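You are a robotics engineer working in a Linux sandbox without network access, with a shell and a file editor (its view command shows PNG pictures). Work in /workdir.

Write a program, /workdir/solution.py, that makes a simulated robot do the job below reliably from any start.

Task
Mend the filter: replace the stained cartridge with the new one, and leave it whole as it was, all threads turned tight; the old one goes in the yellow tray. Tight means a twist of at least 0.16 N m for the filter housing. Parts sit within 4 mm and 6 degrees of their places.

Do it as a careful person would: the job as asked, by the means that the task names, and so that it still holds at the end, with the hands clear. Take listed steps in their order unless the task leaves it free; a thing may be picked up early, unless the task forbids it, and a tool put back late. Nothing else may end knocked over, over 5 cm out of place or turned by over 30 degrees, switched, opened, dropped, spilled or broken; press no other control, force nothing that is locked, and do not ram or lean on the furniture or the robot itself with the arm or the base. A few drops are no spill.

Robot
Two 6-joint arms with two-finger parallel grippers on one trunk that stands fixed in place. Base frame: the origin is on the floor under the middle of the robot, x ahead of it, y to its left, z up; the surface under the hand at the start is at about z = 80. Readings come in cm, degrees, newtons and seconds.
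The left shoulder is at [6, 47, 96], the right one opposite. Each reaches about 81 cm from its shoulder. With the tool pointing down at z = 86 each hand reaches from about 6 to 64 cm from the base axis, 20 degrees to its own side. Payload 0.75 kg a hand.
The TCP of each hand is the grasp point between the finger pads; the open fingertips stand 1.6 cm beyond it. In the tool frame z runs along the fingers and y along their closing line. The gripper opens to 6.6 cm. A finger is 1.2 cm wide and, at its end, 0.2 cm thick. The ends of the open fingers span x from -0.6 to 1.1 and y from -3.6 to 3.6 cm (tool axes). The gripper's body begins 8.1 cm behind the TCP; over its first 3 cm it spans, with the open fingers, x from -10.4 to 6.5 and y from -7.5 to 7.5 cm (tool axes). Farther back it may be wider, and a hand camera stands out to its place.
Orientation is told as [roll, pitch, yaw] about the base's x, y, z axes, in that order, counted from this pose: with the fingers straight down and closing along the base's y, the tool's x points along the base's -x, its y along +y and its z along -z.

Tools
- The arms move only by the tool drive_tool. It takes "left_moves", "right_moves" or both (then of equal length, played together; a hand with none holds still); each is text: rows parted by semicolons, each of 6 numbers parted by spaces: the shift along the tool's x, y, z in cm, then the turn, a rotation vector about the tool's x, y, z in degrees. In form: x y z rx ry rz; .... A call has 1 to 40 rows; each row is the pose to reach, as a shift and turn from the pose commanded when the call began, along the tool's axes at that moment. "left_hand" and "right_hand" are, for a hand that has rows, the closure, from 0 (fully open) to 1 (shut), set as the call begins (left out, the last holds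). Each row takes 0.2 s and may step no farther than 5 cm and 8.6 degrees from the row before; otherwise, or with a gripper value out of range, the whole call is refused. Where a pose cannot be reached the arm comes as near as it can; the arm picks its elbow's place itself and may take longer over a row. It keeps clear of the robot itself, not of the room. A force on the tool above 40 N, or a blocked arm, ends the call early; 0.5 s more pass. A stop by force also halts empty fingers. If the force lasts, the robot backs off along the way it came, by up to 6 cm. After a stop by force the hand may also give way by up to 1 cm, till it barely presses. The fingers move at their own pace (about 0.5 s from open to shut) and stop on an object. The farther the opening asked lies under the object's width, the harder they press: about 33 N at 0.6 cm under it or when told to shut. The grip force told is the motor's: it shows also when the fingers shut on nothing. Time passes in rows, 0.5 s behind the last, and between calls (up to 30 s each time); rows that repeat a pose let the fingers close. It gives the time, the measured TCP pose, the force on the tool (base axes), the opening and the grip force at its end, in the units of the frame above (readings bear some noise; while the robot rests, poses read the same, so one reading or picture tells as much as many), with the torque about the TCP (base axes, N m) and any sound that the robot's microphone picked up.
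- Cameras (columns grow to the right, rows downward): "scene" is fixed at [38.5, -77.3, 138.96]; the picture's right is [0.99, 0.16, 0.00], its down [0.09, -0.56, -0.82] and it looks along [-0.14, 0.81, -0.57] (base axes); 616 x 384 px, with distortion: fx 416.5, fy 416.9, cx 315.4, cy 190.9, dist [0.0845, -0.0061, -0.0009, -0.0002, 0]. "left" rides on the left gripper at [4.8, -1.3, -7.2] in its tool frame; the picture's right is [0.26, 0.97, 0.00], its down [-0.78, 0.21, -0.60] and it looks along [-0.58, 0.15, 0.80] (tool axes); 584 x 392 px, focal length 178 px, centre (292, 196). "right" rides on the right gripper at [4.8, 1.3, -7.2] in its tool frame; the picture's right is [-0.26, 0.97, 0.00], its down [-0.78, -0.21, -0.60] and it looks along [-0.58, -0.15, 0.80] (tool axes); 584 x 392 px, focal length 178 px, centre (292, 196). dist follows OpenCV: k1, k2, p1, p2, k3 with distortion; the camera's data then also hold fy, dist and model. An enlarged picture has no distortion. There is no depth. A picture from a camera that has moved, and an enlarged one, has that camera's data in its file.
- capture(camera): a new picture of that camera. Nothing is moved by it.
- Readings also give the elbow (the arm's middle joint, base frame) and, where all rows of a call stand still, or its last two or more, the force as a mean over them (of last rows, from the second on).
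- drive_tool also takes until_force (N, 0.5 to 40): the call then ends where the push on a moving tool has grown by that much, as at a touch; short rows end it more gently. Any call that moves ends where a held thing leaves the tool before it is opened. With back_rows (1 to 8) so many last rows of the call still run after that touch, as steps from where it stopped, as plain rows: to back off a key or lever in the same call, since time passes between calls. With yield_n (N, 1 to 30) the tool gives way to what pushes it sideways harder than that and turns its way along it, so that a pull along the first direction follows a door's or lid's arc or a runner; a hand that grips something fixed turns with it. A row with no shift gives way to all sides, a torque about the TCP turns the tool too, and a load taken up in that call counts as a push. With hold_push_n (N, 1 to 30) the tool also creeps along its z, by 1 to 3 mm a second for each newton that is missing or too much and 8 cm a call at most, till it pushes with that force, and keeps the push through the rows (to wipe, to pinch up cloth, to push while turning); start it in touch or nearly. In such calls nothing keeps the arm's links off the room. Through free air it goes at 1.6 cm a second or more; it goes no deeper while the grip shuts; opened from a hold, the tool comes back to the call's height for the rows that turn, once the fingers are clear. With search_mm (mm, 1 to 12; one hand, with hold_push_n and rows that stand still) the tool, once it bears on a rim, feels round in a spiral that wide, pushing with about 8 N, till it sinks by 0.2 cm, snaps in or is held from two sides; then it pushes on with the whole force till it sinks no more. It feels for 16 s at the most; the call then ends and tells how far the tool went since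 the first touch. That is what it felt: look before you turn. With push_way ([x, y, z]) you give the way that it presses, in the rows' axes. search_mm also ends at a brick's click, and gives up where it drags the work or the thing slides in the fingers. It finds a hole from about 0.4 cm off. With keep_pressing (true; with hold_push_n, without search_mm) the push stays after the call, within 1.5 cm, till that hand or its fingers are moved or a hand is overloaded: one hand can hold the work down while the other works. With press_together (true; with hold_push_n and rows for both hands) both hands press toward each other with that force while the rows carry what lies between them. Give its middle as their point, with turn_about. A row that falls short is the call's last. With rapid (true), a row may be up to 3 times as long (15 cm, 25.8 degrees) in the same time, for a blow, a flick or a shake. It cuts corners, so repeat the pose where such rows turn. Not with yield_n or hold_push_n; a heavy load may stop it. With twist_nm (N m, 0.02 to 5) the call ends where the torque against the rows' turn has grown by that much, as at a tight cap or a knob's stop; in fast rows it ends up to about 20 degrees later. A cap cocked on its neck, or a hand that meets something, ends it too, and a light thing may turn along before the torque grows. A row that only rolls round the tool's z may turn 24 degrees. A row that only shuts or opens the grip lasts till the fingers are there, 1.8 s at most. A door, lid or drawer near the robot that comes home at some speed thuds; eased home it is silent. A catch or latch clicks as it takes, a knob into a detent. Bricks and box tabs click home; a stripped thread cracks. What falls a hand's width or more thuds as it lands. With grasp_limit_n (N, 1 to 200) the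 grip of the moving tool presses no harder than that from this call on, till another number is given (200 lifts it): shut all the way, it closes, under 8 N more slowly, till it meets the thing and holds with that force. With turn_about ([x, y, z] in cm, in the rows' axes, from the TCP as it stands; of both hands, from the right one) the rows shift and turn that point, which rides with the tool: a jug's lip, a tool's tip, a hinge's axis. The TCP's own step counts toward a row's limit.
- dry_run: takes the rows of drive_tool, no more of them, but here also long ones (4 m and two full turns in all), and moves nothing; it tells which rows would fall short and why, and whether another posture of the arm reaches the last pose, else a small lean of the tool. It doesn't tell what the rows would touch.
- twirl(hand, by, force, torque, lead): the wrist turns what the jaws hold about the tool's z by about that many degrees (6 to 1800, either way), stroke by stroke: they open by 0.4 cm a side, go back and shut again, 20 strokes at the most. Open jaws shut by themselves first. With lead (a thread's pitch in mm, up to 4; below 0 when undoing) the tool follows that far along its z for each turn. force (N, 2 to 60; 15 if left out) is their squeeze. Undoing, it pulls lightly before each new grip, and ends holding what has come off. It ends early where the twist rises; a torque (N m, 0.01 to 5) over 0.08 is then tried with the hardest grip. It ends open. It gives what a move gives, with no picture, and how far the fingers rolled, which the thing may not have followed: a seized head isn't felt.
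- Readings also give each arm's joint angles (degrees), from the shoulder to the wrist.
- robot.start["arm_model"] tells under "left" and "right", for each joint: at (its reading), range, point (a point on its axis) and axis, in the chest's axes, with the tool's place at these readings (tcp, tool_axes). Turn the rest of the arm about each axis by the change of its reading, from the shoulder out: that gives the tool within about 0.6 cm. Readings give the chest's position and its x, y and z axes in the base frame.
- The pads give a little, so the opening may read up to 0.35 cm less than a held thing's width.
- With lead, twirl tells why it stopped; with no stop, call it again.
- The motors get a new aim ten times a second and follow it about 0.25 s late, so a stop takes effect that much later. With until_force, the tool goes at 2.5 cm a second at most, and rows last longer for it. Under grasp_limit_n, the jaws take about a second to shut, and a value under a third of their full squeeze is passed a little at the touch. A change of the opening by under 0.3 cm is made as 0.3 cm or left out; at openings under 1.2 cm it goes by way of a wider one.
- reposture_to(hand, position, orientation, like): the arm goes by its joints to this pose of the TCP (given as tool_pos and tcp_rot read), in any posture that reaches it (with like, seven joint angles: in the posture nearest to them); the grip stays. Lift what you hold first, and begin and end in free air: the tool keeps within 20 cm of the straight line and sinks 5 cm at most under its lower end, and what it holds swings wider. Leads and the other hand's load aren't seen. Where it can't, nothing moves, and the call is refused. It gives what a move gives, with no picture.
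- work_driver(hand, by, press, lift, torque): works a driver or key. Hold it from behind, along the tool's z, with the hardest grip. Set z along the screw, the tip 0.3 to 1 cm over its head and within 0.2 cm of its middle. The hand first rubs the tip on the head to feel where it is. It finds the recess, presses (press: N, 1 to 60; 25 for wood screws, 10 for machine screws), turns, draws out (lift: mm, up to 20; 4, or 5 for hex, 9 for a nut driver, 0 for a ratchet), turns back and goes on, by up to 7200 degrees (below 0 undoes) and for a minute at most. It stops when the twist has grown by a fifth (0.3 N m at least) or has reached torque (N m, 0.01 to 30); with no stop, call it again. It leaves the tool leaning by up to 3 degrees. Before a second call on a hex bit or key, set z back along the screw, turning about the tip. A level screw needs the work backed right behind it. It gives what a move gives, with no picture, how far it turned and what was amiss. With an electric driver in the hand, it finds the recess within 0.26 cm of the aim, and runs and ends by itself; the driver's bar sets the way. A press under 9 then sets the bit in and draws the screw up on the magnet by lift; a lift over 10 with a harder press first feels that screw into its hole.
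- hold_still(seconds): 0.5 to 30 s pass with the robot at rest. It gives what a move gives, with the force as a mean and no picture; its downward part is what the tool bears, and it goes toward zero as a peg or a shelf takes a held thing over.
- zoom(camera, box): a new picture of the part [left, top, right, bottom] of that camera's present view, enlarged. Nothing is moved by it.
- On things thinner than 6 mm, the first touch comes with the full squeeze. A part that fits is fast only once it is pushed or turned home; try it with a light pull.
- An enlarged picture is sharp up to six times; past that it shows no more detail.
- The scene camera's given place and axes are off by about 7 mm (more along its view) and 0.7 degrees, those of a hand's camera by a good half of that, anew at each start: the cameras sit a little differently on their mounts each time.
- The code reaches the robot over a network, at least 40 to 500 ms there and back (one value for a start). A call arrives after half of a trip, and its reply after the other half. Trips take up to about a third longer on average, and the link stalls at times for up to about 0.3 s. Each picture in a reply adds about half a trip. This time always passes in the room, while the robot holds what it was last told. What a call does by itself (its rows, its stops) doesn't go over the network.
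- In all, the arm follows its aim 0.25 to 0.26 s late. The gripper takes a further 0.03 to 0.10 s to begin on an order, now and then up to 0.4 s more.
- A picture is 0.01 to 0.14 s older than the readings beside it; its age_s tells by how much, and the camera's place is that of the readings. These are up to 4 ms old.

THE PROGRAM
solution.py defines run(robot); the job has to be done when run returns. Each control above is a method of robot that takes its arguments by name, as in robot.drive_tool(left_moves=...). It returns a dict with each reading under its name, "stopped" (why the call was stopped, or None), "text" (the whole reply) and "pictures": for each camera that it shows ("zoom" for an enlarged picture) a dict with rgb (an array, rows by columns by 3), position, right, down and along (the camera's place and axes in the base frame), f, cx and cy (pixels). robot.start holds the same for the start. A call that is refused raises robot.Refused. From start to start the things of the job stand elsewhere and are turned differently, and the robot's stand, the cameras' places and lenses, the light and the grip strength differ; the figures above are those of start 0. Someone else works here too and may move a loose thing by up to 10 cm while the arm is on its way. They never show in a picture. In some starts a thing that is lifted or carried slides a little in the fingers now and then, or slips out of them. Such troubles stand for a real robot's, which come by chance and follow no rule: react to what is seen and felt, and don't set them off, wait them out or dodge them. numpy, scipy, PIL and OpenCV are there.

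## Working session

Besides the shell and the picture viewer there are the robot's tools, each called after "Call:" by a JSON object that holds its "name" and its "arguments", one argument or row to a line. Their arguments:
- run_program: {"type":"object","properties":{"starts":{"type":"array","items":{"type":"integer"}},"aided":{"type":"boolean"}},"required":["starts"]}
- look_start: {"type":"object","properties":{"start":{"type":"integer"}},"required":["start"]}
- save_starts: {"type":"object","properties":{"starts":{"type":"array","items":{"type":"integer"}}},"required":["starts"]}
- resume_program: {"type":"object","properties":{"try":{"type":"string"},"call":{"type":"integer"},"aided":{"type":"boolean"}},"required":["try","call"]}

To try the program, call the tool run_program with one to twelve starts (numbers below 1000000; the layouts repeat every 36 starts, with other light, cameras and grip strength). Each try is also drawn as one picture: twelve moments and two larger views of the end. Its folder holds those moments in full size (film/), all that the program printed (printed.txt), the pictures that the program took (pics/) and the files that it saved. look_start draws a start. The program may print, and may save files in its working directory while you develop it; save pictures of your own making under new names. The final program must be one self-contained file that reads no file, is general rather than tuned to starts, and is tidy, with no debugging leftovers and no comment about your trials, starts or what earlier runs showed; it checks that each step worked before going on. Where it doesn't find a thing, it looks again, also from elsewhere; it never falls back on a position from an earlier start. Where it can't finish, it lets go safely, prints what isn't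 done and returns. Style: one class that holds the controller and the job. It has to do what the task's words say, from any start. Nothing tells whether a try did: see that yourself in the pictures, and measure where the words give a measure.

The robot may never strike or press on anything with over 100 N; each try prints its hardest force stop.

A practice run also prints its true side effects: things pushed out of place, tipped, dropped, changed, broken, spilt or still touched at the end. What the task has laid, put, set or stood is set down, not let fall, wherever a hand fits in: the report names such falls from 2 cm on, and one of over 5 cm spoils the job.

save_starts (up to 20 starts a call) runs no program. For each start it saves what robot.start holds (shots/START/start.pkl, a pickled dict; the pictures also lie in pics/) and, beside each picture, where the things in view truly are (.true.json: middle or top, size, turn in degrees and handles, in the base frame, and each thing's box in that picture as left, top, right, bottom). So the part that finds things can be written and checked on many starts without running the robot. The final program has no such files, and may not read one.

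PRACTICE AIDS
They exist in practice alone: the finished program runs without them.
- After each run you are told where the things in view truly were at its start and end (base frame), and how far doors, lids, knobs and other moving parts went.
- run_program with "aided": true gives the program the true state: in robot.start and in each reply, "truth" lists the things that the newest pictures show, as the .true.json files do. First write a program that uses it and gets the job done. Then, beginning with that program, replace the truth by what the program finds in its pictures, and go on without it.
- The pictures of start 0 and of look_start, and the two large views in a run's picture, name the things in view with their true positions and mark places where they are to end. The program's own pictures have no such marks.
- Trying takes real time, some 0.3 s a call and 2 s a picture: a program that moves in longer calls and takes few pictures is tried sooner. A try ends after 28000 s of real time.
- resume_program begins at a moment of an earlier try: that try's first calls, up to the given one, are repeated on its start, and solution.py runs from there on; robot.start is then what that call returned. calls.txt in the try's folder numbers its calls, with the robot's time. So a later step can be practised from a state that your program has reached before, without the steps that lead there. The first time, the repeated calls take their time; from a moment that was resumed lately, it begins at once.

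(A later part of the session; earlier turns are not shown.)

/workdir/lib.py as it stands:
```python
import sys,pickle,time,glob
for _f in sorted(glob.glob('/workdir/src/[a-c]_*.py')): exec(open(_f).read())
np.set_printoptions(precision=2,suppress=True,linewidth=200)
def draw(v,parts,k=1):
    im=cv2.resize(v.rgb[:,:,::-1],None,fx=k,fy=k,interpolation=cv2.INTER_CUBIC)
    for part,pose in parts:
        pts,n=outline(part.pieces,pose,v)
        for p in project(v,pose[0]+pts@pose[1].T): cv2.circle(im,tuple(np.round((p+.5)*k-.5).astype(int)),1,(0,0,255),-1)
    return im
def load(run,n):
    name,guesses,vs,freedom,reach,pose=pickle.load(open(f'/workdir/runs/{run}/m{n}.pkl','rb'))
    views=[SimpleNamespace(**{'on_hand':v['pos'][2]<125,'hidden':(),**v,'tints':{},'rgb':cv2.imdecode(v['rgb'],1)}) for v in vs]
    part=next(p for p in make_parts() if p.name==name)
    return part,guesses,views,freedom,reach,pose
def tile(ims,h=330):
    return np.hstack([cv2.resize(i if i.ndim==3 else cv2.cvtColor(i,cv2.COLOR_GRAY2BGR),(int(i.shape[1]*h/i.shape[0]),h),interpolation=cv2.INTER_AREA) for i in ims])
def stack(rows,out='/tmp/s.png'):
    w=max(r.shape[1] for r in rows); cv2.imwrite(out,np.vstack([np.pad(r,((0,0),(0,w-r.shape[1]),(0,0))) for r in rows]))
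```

```bash
cd /workdir && cat src/b_shape.py; cat dev_tail.py; cat rep.sh
```

```text
# ---------------------------------------------------------------- finding the parts

def lathe(*profile):
    """Surface points of a round piece, from (radius, height) pairs."""
    angles = np.radians(np.arange(0, 360, 5))
    return np.array([[r * np.cos(a), r * np.sin(a), z] for r, z in profile for a in angles])


def slab(xs, ys, corner, *heights):
    """Surface points of a flat piece with rounded corners."""
    angles = np.radians(np.arange(2.5, 360, 5))
    x, y = np.cos(angles), np.sin(angles)
    x = corner * x + np.where(x < 0, xs[0] + corner, xs[1] - corner)
    y = corner * y + np.where(y < 0, ys[0] + corner, ys[1] - corner)
    return np.concatenate([np.c_[x, y, np.full(len(x), z)] for z in heights])


def make_part(name, colour, pieces, marks, freedom, **sizes):
    """marks (height, radius inside, radius outside) tell the part from what is around it; freedom is as in fit_part."""
    points = np.concatenate(pieces)
    return SimpleNamespace(name=name, colour=colour, pieces=pieces, marks=marks, freedom=freedom, pose=None,
                           top=points[:, 2].max(), radius=np.linalg.norm(points[:, :2], axis=1).max(), **sizes)


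def make_parts():
    """The parts of the job. Each has its origin under its middle; the plate's is at the foot of the boss."""
    candle = lathe((2.05, 1.2), *[(2.05 * np.cos(a), 8.05 + 1.15 * np.sin(a)) for a in np.radians(range(0, 91, 10))])
    candle_marks = [(z, 1.2, 2.7) for z in (2.0, 4.0, 6.0, 7.6)]
    candle_sizes = dict(grip=5.4, depth=PAD_DEPTH, shoulder=9.2, width=4.0, rest=1.2)
    housing = [lathe((3.06, 0), (3.06, 1.9)), lathe((2.96, 10.95), (2.96, 11.6), (2.2, 11.8)),
               lathe((2.1, 11.8), (2.1, 13.7), (1.9, 14))]
    standing = [1.5, 1.5, 0.5, 0.01, 0.01, 0.01]
    return (
        make_part('housing', 'blue', housing, [(1.0, 2.5, 3.8), (11.3, 2.0, 3.6), (13.0, 1.2, 3.6)], standing,
                  grip=10.6, depth=-0.9, shoulder=11.8, width=5.75, rest=0.0),
        make_part('stained cartridge', 'brown', [candle], candle_marks, standing, **candle_sizes),
        make_part('new cartridge', 'white', [lathe((2.18, 0), (2.18, 1.2)), candle], candle_marks, standing, **candle_sizes),
        make_part('tray', 'yellow', [np.r_[slab((-5.8, 5.8), (-4.55, 4.55), 1.5, 0.0), slab((-6.75, 6.75), (-5.5, 5.5), 1.8, 2.15)]], [(1.5, 4.0, 8.5)],
                  [1.5, 1.5, 0.01, 0.01, 0.01, 20]),
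        make_part('boss', 'white', [lathe((2.6, 0), (2.6, 1.0), (2.5, 1.2))], [(0.8, 1.9, 3.3)],
                  [1.5, 1.5, 0.01, 0.01, 0.01, 0.01]),
        make_part('plate', 'white', [slab((-5.2, 5.2), (-9.5, 5.5), 1.2, 0.0)], [], [0.01] * 5 + [20]))


def tint(view, colour):
    """How much each pixel has of a colour: about 1 on the part and about 0 around it."""
    if colour not in view.tints:
        r, g, b = np.moveaxis(view.rgb.astype(np.float32), -1, 0)
        if colour == 'blue':
            value = (b - r) / (b + r + 20) / 0.45
        elif colour == 'brown':
            value = (r - g) / (r + g + 20) / 0.2
        elif colour == 'yellow':
            value = np.minimum((r - b) / (r + b + 20) / 0.45, (2 * g - r - b) / (r + g + 20) / 0.17)
        else:
            value = np.log(np.minimum(np.minimum(r, g), b) + 25) / 0.7
        view.tints[colour] = value
    return view.tints[colour]


def outline(pieces, pose, view):
    """Points on a part's outline (in its own frame) and their outward directions in the picture."""
    hulls, rims = [], []
    for piece in pieces:
        pixels = project(view, pose[0] + piece @ pose[1].T).astype(np.float32)
        order = cv2.convexHull(pixels, returnPoints=False)[:, 0]
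        hulls.append(pixels[order])
        rims.append(piece[np.r_[order, order[0]]])
    hulls += [cv2.convexHull(project(view, corners).astype(np.float32)) for corners in view.hidden]
    points, normals = [], []
    for k, rim in enumerate(rims):
        flat = project(view, pose[0] + rim @ pose[1].T)
        way = np.r_[0, np.cumsum(np.linalg.norm(np.diff(rim, axis=0), axis=1))]
        at = np.arange(0.1, way[-1], 0.25)
        spots = np.stack([np.interp(at, way, column) for column in rim.T], -1)
        along = unit(np.diff(flat, axis=0) + 1e-9)[np.searchsorted(way, at) - 1]
        pixels = project(view, pose[0] + spots @ pose[1].T)
        keep = in_picture(view, pixels, 4)
        for other in hulls[:k] + hulls[k + 1:]:
            keep &= np.array([cv2.pointPolygonTest(other, tuple(p), True) for p in pixels]) < -2
        points.append(spots[keep])
        normals.append(along[keep, ::-1] * [1, -1])
    return np.concatenate(points), np.concatenate(normals)


def find_edges(view, colour, pixels, normals, per_cm, reach):
    """For each pixel of an outline, how far out from it the colour ends, and whether it does."""
    step = max(0.5, per_cm * 0.015)
    half = int(reach * per_cm / step) + 7
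    offsets = np.arange(-half, half + 1) * step
    lines = pixels[:, None] + normals[:, None] * offsets[:, None]
    sideways = (normals[:, ::-1] * [1, -1])[:, None] * per_cm
    profile = np.mean([sample(tint(view, colour), lines + sideways * s) for s in (-0.1, -0.05, 0, 0.05, 0.1)], 0)
    taps = np.arange(-7, 8) * np.exp(-np.arange(-7, 8) ** 2 / 12.5)
    fall = cv2.filter2D(profile, -1, -taps[None] / taps[8:].sum(), borderType=cv2.BORDER_REPLICATE)
    best = np.argmax((np.minimum(fall, 0.5 + 0.2 * fall) * (1 - 0.5 * (offsets / offsets[-1]) ** 2))[:, 1:-1], 1) + 1
    lo, mid, hi = (fall[np.arange(len(best)), best + k] for k in (-1, 0, 1))
    return offsets[best] + step * np.clip(0.5 * (lo - hi) / (lo + hi - 2 * mid - 1e-9), -1, 1), mid > 0.2


def fit_part(part, pose, views, freedom, reach=0.8, frame=None):
    """Lay a part's outline on the views. Gives its pose and, per view, the share of the outline found.

    freedom says how far the pose may plausibly be off: three shifts and three turns, in base axes or a frame's.
    Each view may also show the outline a little shifted and swollen."""
    freedom, frame = np.array(freedom, float), frame or (pose[0], UPRIGHT)
    state = np.zeros(6 + 3 * len(views))

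    def moved(by):
        return join(join(frame, (by[:3] * freedom[:3], turn(by[3:] * freedom[3:]))), between(frame, pose))

    for span in (reach, reach * 0.7, reach * 0.4, 0.2, 0.12):
        poses = [moved(state[:6] + by) for by in np.eye(7, 6, -1) * 0.01]
        rows, totals = [np.zeros((0, len(state) + 2))], np.ones(len(views))
        for k, view in enumerate(views):
            points, normals = outline(part.pieces, poses[0], view)
            if len(points) < 15:
                continue
            pixels = np.array([project(view, pos + points @ rot.T) for pos, rot in poses])
            sight = poses[0][0] + poses[0][1] @ points.mean(0) - view.pos
            per_cm = view.f[0] / max(sight @ view.rot[:, 2], 3.0)
            doubt = 0.04 + 0.5 * sight @ sight / 60 ** 2 if view.on_hand else 0.08
            slopes = np.zeros((len(points), len(state)))
            slopes[:, :6] = ((pixels[1:] - pixels[0]) * normals).sum(-1).T / 0.01
            slopes[:, 6 + 3 * k:9 + 3 * k] = np.c_[normals * doubt, np.full(len(points), 0.04)] * per_cm
            expected = pixels[0] + normals * (slopes[:, 6:] @ state[6:])[:, None]
            gaps, found = find_edges(view, part.colour, expected, normals, per_cm, span)
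            noise, totals[k] = 0.03 * per_cm + 0.25, len(points)
            rows.append(np.c_[slopes / noise, gaps / noise, np.full(len(points), k)][found])
        rows, step = np.concatenate(rows), np.zeros(len(state))
        slopes, gaps, scale = rows[:, :-2], rows[:, -2], max(1.0, span / 0.15)
        for _ in range(10):
            weighted = slopes.T * 0.15 / (scale ** 2 + (gaps - slopes @ step) ** 2)
            step = np.linalg.solve(weighted @ slopes + np.eye(len(state)), weighted @ gaps - state)
        state += step
    close = np.abs(gaps - slopes @ step) < 2
    fit_part.state = state
    return moved(state[:6]), np.bincount(rows[close, -1].astype(int), minlength=len(views)) / totals


def likely_places(part, views, stances, count=6):
    """Poses anywhere on the counter where the views show most of the part's colour; stances are (height, axes)."""
    found = []
    for height, axes in stances:
        feet = CHART_POINTS[::4, ::4] + (height - COUNTER) * UP
        score = np.zeros(feet.shape[:2], np.float32)
        for view in views:
            image = tint(view, part.colour)
            image = np.maximum(image, np.percentile(image, 60))
            for level, inside, outside in part.marks:
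                middles = feet + level * axes[:, 2]
                across = unit(np.cross(middles - view.pos, axes[:, 2]))
                centre = project(view, middles)
                aside = project(view, middles + across) - centre
                a, b, c, d = (sample(image, centre + aside * r) for r in (-inside, inside, -outside, outside))
                score += np.clip(np.minimum(a, b) - np.maximum(c, d), 0, 0.5) * in_picture(view, centre)
        score = blur(score, 1.0)
        for cell in np.argwhere((score == cv2.dilate(score, np.ones((9, 9)))) & (score > 0.4 * score.max())):
            found.append((score[tuple(cell)], (feet[tuple(cell)], axes)))
    return [pose for _, pose in sorted(found, key=lambda item: -item[0])[:count]]


def bare_counter(views):
    """For each cell of the chart, the distance to the nearest place where no two views agree on flat grain."""
    grains = []
    for top, sharp in map(grain, views):
        fine = np.clip(top - blur(top, 2), -0.8, 0.8) * (sharp > 0)
        grains.append(fine / np.sqrt(blur(fine * fine, 5) + 0.04))
    agree = np.max([blur(a * b, 5) for k, a in enumerate(grains) for b in grains[:k]], 0)
    return cv2.distanceTransform(cv2.medianBlur((agree > 0.45).astype(np.uint8), 11), cv2.DIST_L2, 5) * CELL


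def room_at(bare, points):
    return sample(bare, ((np.asarray(points)[..., :2] - CHART_ORIGIN) / CELL)[..., ::-1])


# ======== development logging (not part of the final file)
import pickle, time, traceback, sys, io
np.set_printoptions(precision=2, suppress=True, linewidth=220)
LOG = open('log.txt', 'w', buffering=1)
NAMES = {'housing': 'filter housing', 'stained cartridge': 'stained cartridge', 'new cartridge': 'cartridge', 'tray': 'yellow tray'}


def log(*a):
    print(*a, file=LOG)


class Spy:
    def __init__(self, robot):
        self.r, self.start, self.Refused, self.n, self.truth, self.last = robot, robot.start, robot.Refused, 0, {}, robot.start
        self.take(robot.start)

    def take(self, o):
        for t in o.get('truth') or []:
            self.truth[t['name']] = t
        if 'clock' in o:
            self.last = o

    def __getattr__(self, name):
        def call(**k):
            self.n += 1
            o = getattr(self.r, name)(**k)
            self.take(o)
            if o.get('stopped'):
                log('  !! STOP', self.n, o['stopped'])
            for line in o['text'].split('\n'):
                if any(w in line for w in ('sound', 'heard', 'short', 'microphone', 'thud', 'crack', 'click')):
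                    log('  !!', self.n, line[:200])
            return o
        return call


class Dev(FilterMender):
    looks = 0
    def tr(self, part):
        t = self.robot.truth.get(NAMES.get(part.name, 'water filter base'))
        return '' if not t else f"T {t['centre'][:2]} z{t['foot_top_z'][0]} yaw{t['yaw']} tilt{t['tilt']}"

    def at(self):
        return f"[{self.robot.n} t{self.robot.last['clock']:.0f}]"

    def measure(self, part, guesses, views, freedom, reach=0.8, frame=None):
        pose = super().measure(part, guesses, views, freedom, reach, frame)
        fits = FITS[-len(guesses):] if guesses else []
        best = max(fits, key=lambda f: sum(f[1])) if fits else None
        Dev.looks += 1
        if best:
            log(self.at(), f'm{Dev.looks}', part.name, 'OK' if pose else 'NONE', best[0][0], 'ax', np.degrees(best[0][1][:2, 2]), np.round(best[1], 2), self.tr(part))
        if SAVE:
            vs = [{k: (cv2.imencode('.png', v)[1] if k == 'rgb' else v) for k, v in vars(w).items() if k != 'tints'} for w in views]
            pickle.dump((part.name, guesses, vs, freedom, reach, pose), open(f'm{Dev.looks}.pkl', 'wb'))
        return pose

    def fix(self, arm):
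        g = true_camera(arm, arm.angles, arm.errors); n = arm.fixes[-1] if arm.fixes else None
        ok = super().fix(arm); v = arm.camera
        if not ok: log(self.at(), '  fix', arm.hand, 'FAILED')
        else: log(self.at(), '  fix', arm.hand[0], v.pos - g[0], turn_vector(v.rot @ g[1].T), 'sp %.2f' % v.spread[:3].max())
        return ok

    def true_scale(self):
        s = super().true_scale(); log('== scale', round(s, 4)); return s

    def go(self, arm, pose, within=0.1, pace=1.0):
        n = self.robot.n
        super().go(arm, pose, within, pace)
        t = self.tool(arm); o = self.robot.last
        log(self.at(), '  go', arm.hand[0], pose[0], np.round(heading_and_lean(pose[1])), 'n', self.robot.n - n, 'err', t[0] - pose[0], '%.2f' % np.linalg.norm(turn_vector(t[1] @ pose[1].T)), 'F', o[arm.hand + '_force'])

    def drive(self, arm, poses, free=False, **options):
        super().drive(arm, poses, free, **options)
        if not free:
            t = self.tool(arm); o = self.robot.last
            log(self.at(), '    dr', arm.hand[0], poses[-1][0], 'err', t[0] - poses[-1][0], turn_vector(t[1] @ poses[-1][1].T), 'F', o[arm.hand + '_force'], 'T', o[arm.hand + '_ft_torque'], 'w', arm.width, 'tw %.2f' % arm.twist)

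    def jaws(self, arm, closure):
        p = self.tool(arm)[0]
        super().jaws(arm, closure)
        log(self.at(), '  jaws', closure, arm.width, self.robot.last[arm.hand + '_grasp_force'], 'moved', self.tool(arm)[0] - p, 'F', self.robot.last[arm.hand + '_force'], 'T', self.robot.last[arm.hand + '_ft_torque'])

    def choose(self, part, goal):
        arm, lean = super().choose(part, goal)
        log(self.at(), '== choose', part.name, arm.hand, lean, goal(arm, None))
        self.keep()
        return arm, lean

    def take_knob(self):
        self.keep()
        out = super().take_knob()
        log(self.at(), '== knob', out[0].hand, out[1:])
        return out

    def survey(self):
        super().survey()
        log('== plate yaw', turn_vector(self.plate.pose[1])[2].round(1), 'scene', self.scene.pos - self.robot.start['pictures']['scene']['position'])
        for a in self.arms: log('  ', a.hand, len(a.fixes), a.errors, 'cost', (fix_misfit(a, a.errors) ** 2).sum().round())
        cv2.imwrite('bare.png', np.clip(self.bare * 30 + (self.bare > 0) * 50, 0, 255).astype(np.uint8))

    def keep(self):
        if SAVE:
            pickle.dump({k: v for k, v in vars(self).items() if k != 'robot'}, open(f'state{self.robot.n}.pkl', 'wb'))


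FITS, _fit = [], fit_part
def fit_part(*a, **k):
    FITS.append(_fit(*a, **k))
    return FITS[-1]


SAVE = True
def run(robot):
    job = Dev(Spy(robot))
    try:
        job.run()
    except Exception:
        log(traceback.format_exc()); print(traceback.format_exc()[-600:])
    log('cpu', time.process_time(), 'calls', job.robot.n, 'clock', job.robot.last['clock'])
#!/bin/bash
# compact report of runs: rep.sh 021
for d in /workdir/runs/$1_start*; do echo "--- $(basename $d) $(tail -1 $d/log.txt)"; grep -E "!!|NONE|FAILED|Error" $d/log.txt | cut -c1-${2:-150} | head -${3:-8}
grep -E "==" $d/log.txt | sed -E 's/^\[[0-9]+ t[0-9]+\] //; s/== //; s/choose //; s/ cartridge//; s/ scene.*//; s/ \[.*//' | tr '\n' ';'; echo; grep "  dr" $d/log.txt | tail -7 | sed 's/.*tw//' | tr '\n' ' '; echo; done
```

```bash
cd /workdir && ./rep.sh 022; cat t_slide.py; sed -i 's/02\[01\]/022/' t_slide.py; python3 t_slide.py; grep -h "jaws 1" runs/022_start*/log.txt | cut -c1-120 | head -40
```

```text
--- 022_start3 cpu 41.953705984 calls 408 clock 641.7
scale 1.0112;plate yaw 0.5;knob left (0, 80);housing left 0;housing left 0;housing left 0;housing left 0;housing left 0;housing left 0;housing left 0;housing left 0;housing left 0;
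 0.07  0.02  -0.02  -0.00  0.01  0.03  0.04 
--- 022_start4 cpu 45.001062057 calls 432 clock 630.1
  !! STOP 219 stopped in row 6 (right hand): the held thing left the tool; the commanded pose is now the measured one
scale 1.0116;plate yaw -0.0;knob right (0, 80);housing right 5;housing right 0;housing right 0;housing right 0;housing right 0;housing right 0;housing right 0;housing right 0;housing right 0;housing right 0;
 -0.02  0.01  0.01  -0.01  -0.03  -0.02  -0.03 
--- 022_start8 cpu 41.893582342 calls 428 clock 795.7
scale 1.0173;plate yaw -0.0;knob left (0, 80);housing left 15;housing left 0;housing left 0;housing left 0;housing left 0;housing left 0;housing left 0;housing left 0;housing left 0;
 0.06  0.02  0.02  -0.00  0.02  0.03  0.08 
exec(open('/workdir/lib.py').read())
import re,os
for run in sorted(glob.glob('runs/02[01]_start*'))+['runs/018_start2']:
    out=[]; f=0
    for l in open(f'{run}/log.txt'):
        m=re.search(r'jaws 1.0 (\S+) (\S+)',l)
        if m: f=m[2]
        if 'left the tool' in l: out.append('OUT')
        m=re.search(r' m(\d+) ',l)
        if not m: continue
        name,guesses,vs,freedom,reach,pose=pickle.load(open(f'{run}/m{m[1]}.pkl','rb'))
        if len(guesses)==3 and freedom[3]>1 and pose: out.append('%s%+.1f'%(name[0],pose[0][2]-guesses[0][0][2]))
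    print(os.path.basename(run),f,' '.join(out))
022_start3 23.4 h-0.1 h-0.0 h-1.8 h-0.0 h-1.8 h-0.1 h-0.1 h+0.0 h-0.2 h-0.0 h-0.1 h-0.0 h-0.5 h+0.0 h-0.1 h-0.0 h-0.5 h-0.0
022_start4 24.7 h-0.4 h-0.0 h-0.0 h+0.0 h-1.1 h+0.0 OUT h-0.0 h+0.0 h-0.0 h-0.2 h-0.1 h+0.0 h-0.0 h+0.0 h-0.1 h+0.0 h-0.1 h+0.0
022_start8 24.2 h-0.3 h+0.0 h-0.1 h+0.0 h-0.1 h-0.0 h-0.1 h-0.0 h-0.0 h-0.0 h-0.1 h+0.0 h-0.0 h-0.0 h-0.1 h+0.0 h-0.0 h-0.0
018_start2 33.2 h-0.1 h-0.4 s-0.0 s+0.0 n-0.0 n-0.0 h-0.0 h+0.0
[46 t93]   jaws 1.0 4.04 23.3 moved [-0.01 -0.    0.01] F [-1.6, 2.4, -1.0] T [-0.17, -0.23, -0.02]
[60 t124]   jaws 1.0 4.06 22.6 moved [ 0.   -0.02  0.01] F [0.6, -0.7, 0.0] T [-0.14, -0.12, 0.01]
[71 t152]   jaws 1.0 4.11 22.6 moved [ 0.04 -0.03  0.01] F [2.3, -1.9, 1.2] T [-0.01, -0.01, 0.02]
[83 t181]   jaws 1.0 4.02 23.1 moved [0.03 0.01 0.02] F [0.2, 0.2, -0.1] T [0.12, 0.3, -0.06]
[95 t210]   jaws 1.0 4.07 23.6 moved [ 0.05 -0.02  0.01] F [3.5, -3.8, -0.4] T [0.32, 0.32, -0.01]
[113 t245]   jaws 1.0 5.83 22.8 moved [-0.02 -0.   -0.01] F [1.8, -3.7, 3.3] T [0.14, 0.12, 0.01]
[154 t304]   jaws 1.0 5.71 22.9 moved [0.03 0.   0.01] F [-0.4, 0.4, 0.5] T [0.01, 0.01, 0.0]
[185 t344]   jaws 1.0 5.71 22.9 moved [0.03 0.   0.02] F [-1.0, 0.8, -0.7] T [0.03, 0.04, -0.02]
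[219 t389]   jaws 1.0 5.71 23.0 moved [-0.    0.03 -0.  ] F [1.8, -0.6, -0.4] T [-0.03, 0.03, 0.04]
[250 t431]   jaws 1.0 5.71 23.2 moved [ 0.05 -0.01  0.  ] F [0.2, 0.5, 0.0] T [-0.03, 0.01, -0.05]
[284 t477]   jaws 1.0 5.71 22.4 moved [ 0.05 -0.03  0.04] F [-0.7, 0.0, 0.6] T [0.09, 0.02, -0.02]
[317 t522]   jaws 1.0 5.71 23.0 moved [ 0.05 -0.03  0.01] F [1.2, -0.2, 0.9] T [0.05, 0.09, -0.01]
[350 t566]   jaws 1.0 5.71 23.0 moved [-0.05  0.03  0.02] F [-0.4, 0.8, 0.5] T [-0.02, -0.02, 0.0]
[383 t610]   jaws 1.0 5.71 23.4 moved [ 0.05 -0.01  0.01] F [1.6, -2.4, 0.3] T [0.04, 0.09, -0.04]
[47 t86]   jaws 1.0 4.1 25.0 moved [ 0.   -0.01  0.01] F [0.9, 0.7, 0.6] T [0.27, -0.16, 0.15]
[61 t116]   jaws 1.0 4.08 25.3 moved [0.04 0.07 0.  ] F [3.4, 4.1, 2.2] T [-0.64, 0.32, 0.04]
[73 t144]   jaws 1.0 4.01 24.9 moved [0.03 0.04 0.  ] F [0.5, 0.5, 0.3] T [0.0, -0.04, -0.05]
[87 t174]   jaws 1.0 4.1 24.5 moved [-0.02 -0.01 -0.  ] F [2.8, 4.6, 0.8] T [-0.29, 0.13, 0.0]
[98 t201]   jaws 1.0 4.08 25.1 moved [0.02 0.05 0.  ] F [4.1, 5.2, 3.5] T [-0.68, 0.31, -0.04]
[114 t231]   jaws 1.0 5.72 25.2 moved [0.03 0.03 0.01] F [-0.5, -1.3, -0.4] T [0.08, -0.15, 0.02]
[154 t286]   jaws 1.0 5.72 25.0 moved [-0.05 -0.    0.01] F [0.2, 0.1, -0.3] T [0.01, -0.09, -0.01]
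[185 t324]   jaws 1.0 5.83 25.0 moved [0.01 0.04 0.01] F [-1.1, -0.3, 0.2] T [-0.05, -0.04, -0.02]
[216 t363]   jaws 1.0 5.83 25.1 moved [-0.02 -0.02  0.01] F [1.1, 0.1, 0.9] T [0.08, 0.07, 0.05]
[238 t388]   jaws 1.0 5.74 24.9 moved [-0.01  0.02  0.03] F [-0.1, 0.2, -0.3] T [0.02, 0.01, -0.05]
[270 t428]   jaws 1.0 5.83 25.1 moved [0.02 0.   0.02] F [-2.4, -0.9, 0.0] T [0.04, -0.04, 0.0]
[304 t470]   jaws 1.0 5.83 25.1 moved [0.07 0.05 0.  ] F [0.3, 0.8, -0.5] T [-0.05, 0.05, -0.01]
[338 t514]   jaws 1.0 5.72 25.3 moved [ 0.02 -0.03  0.01] F [1.0, 0.2, 0.6] T [0.03, 0.07, 0.03]
[371 t555]   jaws 1.0 5.72 24.7 moved [-0.05  0.03 -0.01] F [2.5, 1.5, -0.6] T [-0.05, 0.03, -0.02]
[407 t600]   jaws 1.0 5.83 24.7 moved [ 0.02 -0.05  0.  ] F [2.7, 0.5, 0.1] T [0.01, 0.03, 0.0]
[48 t108]   jaws 1.0 4.04 23.9 moved [-0.03  0.04 -0.01] F [5.8, -6.1, 5.1] T [0.26, 0.48, -0.12]
[65 t148]   jaws 1.0 4.03 23.6 moved [-0.07  0.04  0.  ] F [-2.6, 2.5, 0.7] T [-0.35, -0.28, 0.01]
[76 t180]   jaws 1.0 4.1 24.3 moved [-0.06  0.04  0.04] F [4.1, -2.8, 2.3] T [0.25, 0.35, -0.01]
[88 t213]   jaws 1.0 4.04 24.6 moved [-0.06  0.04 -0.1 ] F [0.0, 1.0, -0.7] T [0.09, 0.27, -0.06]
[102 t249]   jaws 1.0 4.02 23.8 moved [ 0.03 -0.03  0.45] F [0.2, -1.5, 2.4] T [0.24, 0.21, 0.03]
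[123 t293]   jaws 1.0 5.84 24.2 moved [-0.04  0.01  0.04] F [-0.9, 1.4, 0.7] T [-0.12, -0.01, 0.0]
[164 t366]   jaws 1.0 5.82 24.0 moved [ 0.02 -0.04  0.01] F [2.1, -1.0, 0.3] T [0.02, 0.06, 0.01]
[197 t419]   jaws 1.0 5.8 23.6 moved [-0.01 -0.02  0.  ] F [-0.7, 0.6, 0.1] T [0.04, 0.05, 0.03]
[236 t483]   jaws 1.0 5.8 24.0 moved [ 0.   -0.04  0.01] F [0.4, -0.7, 0.5] T [0.09, 0.06, 0.05]
[269 t537]   jaws 1.0 5.74 24.3 moved [ 0.01 -0.02  0.02] F [-0.8, 1.0, 0.0] T [0.02, 0.01, 0.03]
[302 t591]   jaws 1.0 5.72 23.5 moved [-0.02 -0.01  0.  ] F [0.9, -0.5, -0.1] T [0.02, 0.04, -0.02]
```

```bash
cd /workdir && sed -n 285,310p src/d_job.py; ls runs | tail -20; ls runs/022_start3 | grep -v pkl | head
```

```text
                overview = self.zoom(None, MIDDLE, 32.0)
            shots += [(arm, arm.angles, self.mask_fingers(self.capture(arm))) for arm in self.arms]
        views, placed = [overview], []
        for _ in range(2):
            for shot in [shot for shot in shots if not any(shot is done for done in placed)]:
                view = locate(shot[2], draw_chart(views), lost=True)
                if view is not None:
                    views.append(view)
                    placed.append(shot)
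        if any(sum(shot[0] is arm for shot in placed) < 2 for arm in self.arms):
            raise RuntimeError('the hands\' cameras do not find their place over the counter')
        for _ in range(2):
            views = adjust(views, [overview] + [shot[2] for shot in placed], [(0.7, 0.5)] + [(0.8, 4.0)] * len(placed))
        self.adopt(views, placed)
        self.find(self.housing, views)
        for arm in self.arms:
            self.watch(arm, self.housing.pose[0])
            if self.fix(arm):
                views.append(self.mask_fingers(arm.camera))
                placed.append((arm, arm.angles, arm.camera))
        scale = self.true_scale()
        views = [rescaled(view, scale) for view in views]
        self.adopt(views, placed)
        self.bare = bare_counter(views)
        self.find(self.new, views)
        self.find(self.tray, views)
015_start2
016_start2
017_start2
018_start2
019_start2
020_start0
020_start18
020_start4
020_start5
021_start1
021_start10
021_start3
021_start5
021_start6
021_start7
021_start8
021_start9
022_start3
022_start4
022_start8
bare.png
calls.txt
film
film.png
log.txt
pics
printed.txt
solution.py
```

```bash
cd /workdir && grep -n "STOP" runs/022_start4/log.txt; n=$(grep -n "STOP" runs/022_start4/log.txt | cut -d: -f1); sed -n "$((n-14)),$((n+14))p" runs/022_start4/log.txt | cut -c1-220; sed -n 214,224p runs/022_start4/calls.txt | cut -c1-400
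```

```text
146:  !! STOP 219 stopped in row 6 (right hand): the held thing left the tool; the commanded pose is now the measured one
[202 t346]     dr r [ 48.29 -21.73  90.16] err [0.08 0.01 0.54] [ 0.21 -0.45  0.25] F [-1.4, -0.1, 2.9] T [0.01, -0.15, 0.01] w 5.83 tw -0.02
[204 t348]   jaws 0.0 6.59 0.1 moved [ 0.04 -0.04  0.01] F [-0.1, -0.5, -0.1] T [0.07, 0.01, -0.01]
[205 t351]   go r [ 48.29 -21.78  94.4 ] [16.  1.] n 1 err [0.06 0.01 0.19] 0.32 F [-0.5, -0.2, -0.2]
[206 t352]   go r [ 48.25 -21.82  97.9 ] [16. -0.] n 1 err [ 0.02  0.01 -0.04] 0.16 F [1.9, 1.2, 0.6]
[209 t352]   fix r [-0.05  0.02 -0.04] [ 0.08 -0.24  0.01] sp 0.03
[209 t352] m23 housing OK [ 48.25 -21.77  79.96] ax [0. 0.] [0.64 0.65 0.99] T [47.9, -21.4] z80.0 yaw-77.0 tilt0
[209 t352] == choose housing right 0 [ 48.25 -24.82  80.  ]
[210 t355]   go r [ 48.25 -21.77  97.86] [16. -0.] n 1 err [-0.09 -0.06  0.14] 0.16 F [-2.4, -1.1, -0.3]
[213 t355]   fix r [-0.02 -0.02 -0.01] [-0.01 -0.01  0.04] sp 0.03
[213 t355] m24 housing OK [ 48.26 -21.77  79.98] ax [0. 0.] [0.67 0.63 0.99] T [47.9, -21.4] z80.0 yaw-77.0 tilt0
[214 t358]   go r [ 48.26 -21.77  94.38] [16. -0.] n 1 err [-0.06 -0.05  0.11] 0.10 F [1.6, 0.2, 0.3]
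[215 t361]   go r [ 48.26 -21.77  89.68] [16. -0.] n 1 err [ 0.05 -0.01  0.  ] 0.04 F [0.0, 1.1, 0.1]
[216 t363]   jaws 1.0 5.83 25.1 moved [-0.02 -0.02  0.01] F [1.1, 0.1, 0.9] T [0.08, 0.07, 0.05]
[218 t366]     dr r [ 48.28 -21.79  90.69] err [-0.1  -0.06 -0.28] [-0.33  0.43  0.02] F [0.7, 0.3, -1.7] T [0.0, 0.03, -0.02] w 5.83 tw 0.02
  !! STOP 219 stopped in row 6 (right hand): the held thing left the tool; the commanded pose is now the measured one
[220 t369]   jaws 0.0 6.59 0.0 moved [-0.01  0.02 -0.  ] F [1.0, 0.0, 0.8] T [-0.04, 0.03, -0.06]
[223 t369]   fix r [-0.03 -0.02 -0.03] [ 0.02 -0.07  0.1 ] sp 0.03
[224 t369] m25 housing OK [ 48.39 -23.44  79.93] ax [0. 0.] [0.78 0.64 0.99] T [48.1, -23.1] z80.0 yaw-84.0 tilt0
[224 t369] == choose housing right 0 [ 48.25 -24.82  80.  ]
[230 t378]   go r [ 48.39 -23.44  97.83] [14. -0.] n 6 err [0.02 0.05 0.37] 0.49 F [-1.3, -0.1, -0.9]
[233 t378]   fix r [-0.05 -0.03 -0.02] [ 0.07 -0.14  0.11] sp 0.04
[233 t378] m26 housing OK [ 48.39 -23.44  79.95] ax [0. 0.] [0.64 0.65 1.  ] T [48.1, -23.1] z80.0 yaw-84.0 tilt0
[236 t383]   go r [ 48.39 -23.44  94.35] [14. -0.] n 3 err [ 0.07  0.03 -0.  ] 0.20 F [0.4, 0.6, -1.7]
[237 t386]   go r [ 48.39 -23.44  89.65] [14. -0.] n 1 err [-0.01 -0.02  0.  ] 0.09 F [-0.4, 0.3, -1.3]
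[238 t388]   jaws 1.0 5.74 24.9 moved [-0.01  0.02  0.03] F [-0.1, 0.2, -0.3] T [0.02, 0.01, -0.05]
[240 t390]     dr r [ 48.39 -23.43  90.69] err [0.11 0.08 0.46] [ 0.29 -0.56  0.01] F [-1.5, -0.5, -0.3] T [-0.01, -0.05, -0.01] w 5.74 tw 0.01
[241 t393]   go r [ 48.24 -24.81 105.04] [-2.  0.] n 1 err [-0.   -0.14  0.17] 0.17 F [-0.8, -1.0, -1.9]
[244 t393]   fix r [ 0.03  0.02 -0.03] [ 0.13 -0.19  0.09] sp 0.04
[244 t393] m27 housing OK [ 48.3  -24.92  95.43] ax [ 0.04 -0.31] [0.38 0.93 0.84] T [48.0, -24.6] z95.6 yaw-101.0 tilt0
214 358.3 s drive_tool
215 361.3 s drive_tool
216 362.8 s drive_tool
217 363.9 s drive_tool
218 365.5 s drive_tool
219 367.8 s drive_tool
220 369.0 s drive_tool
221 369.1 s zoom
222 369.2 s zoom
223 369.4 s capture
224 370.0 s zoom
```

```bash
cd /workdir && grep -E "choose|  go|  dr|jaws| m[0-9]+ " runs/022_start3/log.txt | sed -n '/choose/,$p' | sed -n 1,75p | cut -c1-200
```

```text
[103 t229] == choose housing left 0 [46. 20. 80.]
[104 t232]   go l [ 36.51  10.06 101.51] [-50.  -0.] n 1 err [-0.05  0.06 -0.24] 0.23 F [0.2, -1.2, -0.3]
[107 t232] m12 housing OK [36.51 10.04 83.62] ax [ 0. -0.] [0.44 0.98 0.77] T [36.5, 10.0] z83.6 yaw-8.0 tilt0
[111 t240]   go l [36.51 10.04 98.02] [-50.  -0.] n 4 err [0.07 0.02 0.11] 0.18 F [-0.5, 0.4, 0.1]
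[112 t243]   go l [36.51 10.04 93.32] [-50.  -0.] n 1 err [ 0.08 -0.   -0.05] 0.15 F [1.1, -2.0, -0.1]
[113 t245]   jaws 1.0 5.83 22.8 moved [-0.02 -0.   -0.01] F [1.8, -3.7, 3.3] T [0.14, 0.12, 0.01]
[115 t247]     dr l [36.58 10.02 94.27] err [ 0.04 -0.02 -0.32] [ 0.24  0.17 -0.  ] F [3.2, -2.2, -0.2] T [-0.03, 0.0, 0.01] w 5.83 tw -0.01
[122 t262]   go l [ 46.07  20.   104.95] [-34.   0.] n 1 err [-0.02 -0.03 -0.07] 0.46 F [0.3, -0.7, -1.8]
[125 t262] m13 housing OK [46.12 19.94 95.07] ax [ 0.02 -0.38] [0.78 0.83 0.7 ] T [46.4, 19.7] z95.1 yaw15.0 tilt0
[127 t269]   go l [46.11 19.98 90.95] [-34.   0.] n 2 err [ 0.04 -0.01  0.08] 0.22 F [0.3, -0.7, -1.7]
[130 t269] m14 housing OK [46.2  19.88 81.22] ax [-0.17  0.28] [0.68 0.82 0.62] T [46.4, 19.7] z81.3 yaw15.0 tilt0
[131 t272]   go l [45.99 20.05 90.98] [-34.   0.] n 1 err [-0.04  0.07 -0.1 ] 0.15 F [1.7, -1.1, -0.8]
[132 t274]     dr l [45.99 20.05 90.53] err [ 0.04  0.08 -0.02] [ 0.01 -0.09 -0.05] F [0.5, -0.2, -0.9] T [-0.03, -0.01, 0.02] w 5.72 tw -0.02
[133 t275]     dr l [45.99 20.05 90.18] err [-0.05  0.07 -0.01] [0.05 0.13 0.05] F [-0.7, 0.5, -1.6] T [-0.04, -0.02, -0.04] w 5.72 tw 0.04
[134 t277]     dr l [45.99 20.05 89.83] err [ 0.07  0.   -0.06] [-0.01  0.05  0.05] F [2.4, -1.3, -1.9] T [0.02, 0.02, -0.02] w 5.72 tw 0.02
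[135 t278]     dr l [45.99 20.05 89.48] err [ 0.11 -0.02  0.27] [-0.14 -0.11  0.05] F [0.0, 0.8, 0.4] T [0.03, 0.08, -0.04] w 5.72 tw 0.04
[136 t280]     dr l [45.99 20.05 89.13] err [ 0.12 -0.01  0.6 ] [-0.24 -0.41 -0.05] F [0.3, -1.0, 4.2] T [0.06, 0.13, -0.02] w 5.72 tw 0.02
[138 t282]   jaws 0.0 6.6 0.1 moved [-0.09  0.06 -0.04] F [0.1, 0.2, -0.5] T [-0.04, 0.0, 0.03]
[139 t285]   go l [46.03 20.09 94.4 ] [-34.   1.] n 1 err [-0.01  0.04  0.12] 0.32 F [0.8, 0.4, -0.8]
[140 t287]   go l [46.  20.  97.9] [-34.  -0.] n 1 err [0.03 0.07 0.29] 0.37 F [0.0, 0.8, -0.6]
[143 t287] m15 housing OK [46.11 19.94 80.11] ax [0. 0.] [0.69 0.95 0.66] T [46.3, 19.8] z80.0 yaw15.0 tilt0
[143 t287] == choose housing left 0 [46.11 19.94 80.  ]
[144 t291]   go r [ 35.62   2.44 101.57] [59. 35.] n 1 err [ 0.04 -0.04 -0.27] 0.38 F [-0.8, -1.9, 0.0]
[146 t294]   go l [46.11 19.94 98.01] [-34.  -0.] n 2 err [-0.    0.13  0.09] 0.22 F [-1.6, 1.2, -1.5]
[150 t294] m16 housing OK [46.1  19.93 80.14] ax [0. 0.] [0.66 0.93 0.78] T [46.3, 19.8] z80.0 yaw15.0 tilt0
[151 t298]   go l [46.1  19.93 94.54] [-34.  -0.] n 1 err [ 0.01  0.07 -0.06] 0.13 F [-0.2, 0.2, -0.4]
[153 t302]   go l [46.1  19.93 89.84] [-34.  -0.] n 2 err [ 0.08  0.02 -0.  ] 0.19 F [-0.7, -0.3, -0.9]
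[154 t304]   jaws 1.0 5.71 22.9 moved [0.03 0.   0.01] F [-0.4, 0.4, 0.5] T [0.01, 0.01, 0.0]
[156 t307]     dr l [46.21 19.96 90.86] err [ 0.05 -0.01 -0.19] [ 0.14  0.02 -0.  ] F [3.7, -1.6, -0.4] T [0.04, 0.04, 0.0] w 5.71 tw 0.00
[157 t310]   go l [ 46.22  19.96 105.02] [-34.  -0.] n 1 err [-0.11  0.04 -0.  ] 0.36 F [-2.3, 2.0, -2.4]
[160 t310] m17 housing OK [45.92 20.07 93.44] ax [ 1.01 -0.68] [0.78 0.93 0.75] T [46.3, 19.8] z93.4 yaw17.0 tilt1
[162 t316]   go l [46.09 20.01 92.73] [-34.   1.] n 2 err [0.02 0.01 0.04] 0.24 F [-0.2, 0.0, -1.3]
[165 t316] m18 housing OK [46.24 19.95 81.19] ax [-0.24  0.04] [0.73 0.78 0.67] T [46.4, 19.8] z81.2 yaw17.0 tilt0
[166 t319]   go l [46.09 19.99 92.74] [-34.   1.] n 1 err [-0.    0.02  0.03] 0.36 F [0.3, 0.0, -1.8]
[167 t320]     dr l [46.09 19.99 92.42] err [-0.02  0.02 -0.15] [0.28 0.26 0.04] F [-1.2, -0.4, -2.3] T [-0.03, -0.02, 0.0] w 5.74 tw -0.00
[168 t322]     dr l [46.09 19.99 92.07] err [-0.01 -0.01 -0.07] [0.02 0.09 0.04] F [0.6, -0.2, -1.9] T [0.01, 0.05, 0.0] w 5.74 tw 0.00
[169 t324]     dr l [46.09 19.99 91.72] err [-0.14  0.04 -0.14] [0.19 0.47 0.04] F [-1.6, 1.1, -1.6] T [-0.04, -0.01, 0.02] w 5.74 tw -0.02
[170 t325]     dr l [46.09 19.99 91.37] err [ 0.02 -0.07  0.17] [-0.1  -0.07  0.04] F [0.7, -0.6, -0.6] T [-0.06, 0.03, -0.03] w 5.74 tw 0.03
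[171 t327]     dr l [46.09 19.99 91.02] err [ 0.06 -0.06  0.52] [-0.3  -0.17  0.04] F [-0.1, -1.1, 4.4] T [-0.02, 0.15, -0.05] w 5.74 tw 0.05
[173 t329]   jaws 0.0 6.6 0.1 moved [ 0.04 -0.02  0.02] F [-0.3, 0.1, 0.2] T [0.03, 0.04, -0.02]
[174 t331]   go l [46.11 19.96 94.4 ] [-34.   1.] n 1 err [-0.07  0.07  0.14] 0.13 F [-1.7, 1.1, -1.7]
[175 t333]   go l [46.11 19.94 97.9 ] [-34.  -0.] n 1 err [ 0.11 -0.03  0.19] 0.28 F [2.0, -1.8, 0.2]
[178 t333] m19 housing OK [46.11 19.94 80.16] ax [0. 0.] [0.69 0.97 0.8 ] T [46.3, 19.8] z80.0 yaw17.0 tilt0
[178 t333] == choose housing left 0 [46.11 22.94 80.  ]
[179 t336]   go l [46.11 19.94 98.06] [-34.  -0.] n 1 err [ 0.02  0.02 -0.05] 0.12 F [2.3, -2.1, 0.4]
[182 t336] m20 housing OK [46.11 19.94 80.16] ax [0. 0.] [0.67 0.95 0.79] T [46.3, 19.8] z80.0 yaw17.0 tilt0
[183 t339]   go l [46.11 19.94 94.56] [-34.  -0.] n 1 err [-0.04  0.03  0.11] 0.15 F [0.2, 0.6, 0.0]
[184 t343]   go l [46.11 19.94 89.86] [-34.  -0.] n 1 err [-0.04  0.05 -0.02] 0.19 F [-2.1, 1.4, -1.2]
[185 t344]   jaws 1.0 5.71 22.9 moved [0.03 0.   0.02] F [-1.0, 0.8, -0.7] T [0.03, 0.04, -0.02]
[187 t347]     dr l [46.11 19.98 90.86] err [ 0.   -0.03 -0.2 ] [0.24 0.32 0.  ] F [1.6, -0.6, -1.8] T [0.02, 0.01, 0.04] w 5.71 tw -0.04
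[188 t350]   go l [ 46.11  19.95 105.  ] [-34.  -0.] n 1 err [-0.03  0.06  0.02] 0.18 F [-3.9, 2.9, -3.8]
[190 t353]   go l [ 46.1   22.98 105.  ] [-31.  -0.] n 2 err [-0.01 -0.03  0.01] 0.22 F [1.0, 0.3, -1.4]
[193 t353] m21 housing OK [46.18 22.88 93.47] ax [ 0.03 -0.04] [0.82 0.94 0.75] T [46.4, 22.7] z93.5 yaw20.0 tilt0
[195 t360]   go l [46.05 23.03 92.74] [-31.   0.] n 2 err [-0.01  0.1   0.02] 0.07 F [-0.7, -0.1, -1.1]
[198 t360] m22 housing OK [46.12 23.07 81.15] ax [-0.04 -0.07] [0.75 0.9  0.6 ] T [46.4, 22.9] z81.2 yaw20.0 tilt0
[200 t364]   go l [46.04 23.02 92.8 ] [-31.  -0.] n 2 err [ 0.05 -0.06 -0.04] 0.13 F [0.2, -0.8, -0.8]
[201 t365]     dr l [46.04 23.02 92.41] err [-0.1   0.02 -0.2 ] [ 0.12  0.19 -0.12] F [-1.4, 1.4, -1.7] T [0.05, 0.04, -0.02] w 5.74 tw 0.02
[202 t367]     dr l [46.04 23.02 92.06] err [ 0.05 -0.05 -0.1 ] [ 0.01  0.03 -0.12] F [-0.9, -0.7, -0.7] T [-0.01, -0.04, 0.02] w 5.74 tw -0.02
[203 t368]     dr l [46.04 23.02 91.71] err [-0.07  0.05 -0.12] [ 0.07  0.11 -0.12] F [-1.1, 0.8, -1.0] T [-0.06, -0.11, -0.02] w 5.74 tw 0.02
[204 t370]     dr l [46.04 23.02 91.36] err [ 0.08 -0.08  0.23] [-0.2  -0.44 -0.12] F [0.6, -0.4, 1.3] T [-0.18, -0.04, 0.01] w 5.74 tw -0.01
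[205 t371]     dr l [46.04 23.02 91.01] err [ 0.11 -0.05  0.57] [-0.47 -0.49 -0.01] F [-2.4, 0.3, 5.2] T [-0.13, -0.07, -0.03] w 5.74 tw 0.03
[207 t374]   jaws 0.0 6.6 0.2 moved [-0.06  0.03  0.02] F [-0.4, 1.5, -0.4] T [-0.03, -0.07, -0.01]
[208 t376]   go l [46.11 22.94 94.4 ] [-31.   1.] n 1 err [0.02 0.02 0.27] 0.30 F [-2.0, 1.0, 0.3]
[209 t378]   go l [46.11 22.94 97.9 ] [-31.  -0.] n 1 err [-0.02  0.    0.15] 0.25 F [-0.8, 0.5, -0.2]
[212 t378] m23 housing OK [46.31 22.85 80.06] ax [ 0. -0.] [0.73 0.9  0.78] T [46.6, 22.7] z80.0 yaw20.0 tilt0
[212 t378] == choose housing left 0 [46.11 19.94 80.  ]
[213 t381]   go l [46.31 22.85 97.96] [-31.  -0.] n 1 err [-0.01 -0.01  0.07] 0.07 F [-1.6, 0.5, -1.1]
[216 t381] m24 housing OK [46.31 22.86 80.05] ax [ 0. -0.] [0.74 0.86 0.79] T [46.6, 22.7] z80.0 yaw20.0 tilt0
[217 t385]   go l [46.31 22.86 94.45] [-31.  -0.] n 1 err [ 0.06 -0.06 -0.09] 0.25 F [-0.5, 0.1, -0.9]
[218 t388]   go l [46.31 22.86 89.75] [-31.  -0.] n 1 err [ 0.08 -0.07  0.06] 0.26 F [0.8, -1.4, 0.0]
[219 t389]   jaws 1.0 5.71 23.0 moved [-0.    0.03 -0.  ] F [1.8, -0.6, -0.4] T [-0.03, 0.03, 0.04]
[221 t392]     dr l [46.37 22.82 90.82] err [-0.03  0.02 -0.27] [0.23 0.33 0.  ] F [-0.2, 0.1, -1.6] T [0.05, -0.01, 0.0] w 5.71 tw -0.00
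[222 t395]   go l [ 46.35  22.85 105.07] [-31.  -0.] n 1 err [ 0.02 -0.11  0.02] 0.15 F [1.4, -1.7, -0.5]
[224 t398]   go l [ 46.17  19.9  105.07] [-34.   0.] n 2 err [-0.02  0.03 -0.03] 0.21 F [-2.1, 0.5, -2.8]
[227 t398] m25 housing OK [46.05 20.02 95.16] ax [ 0.07 -0.21] [0.76 0.89 0.61] T [46.2, 19.8] z95.3 yaw17.0 tilt0
```

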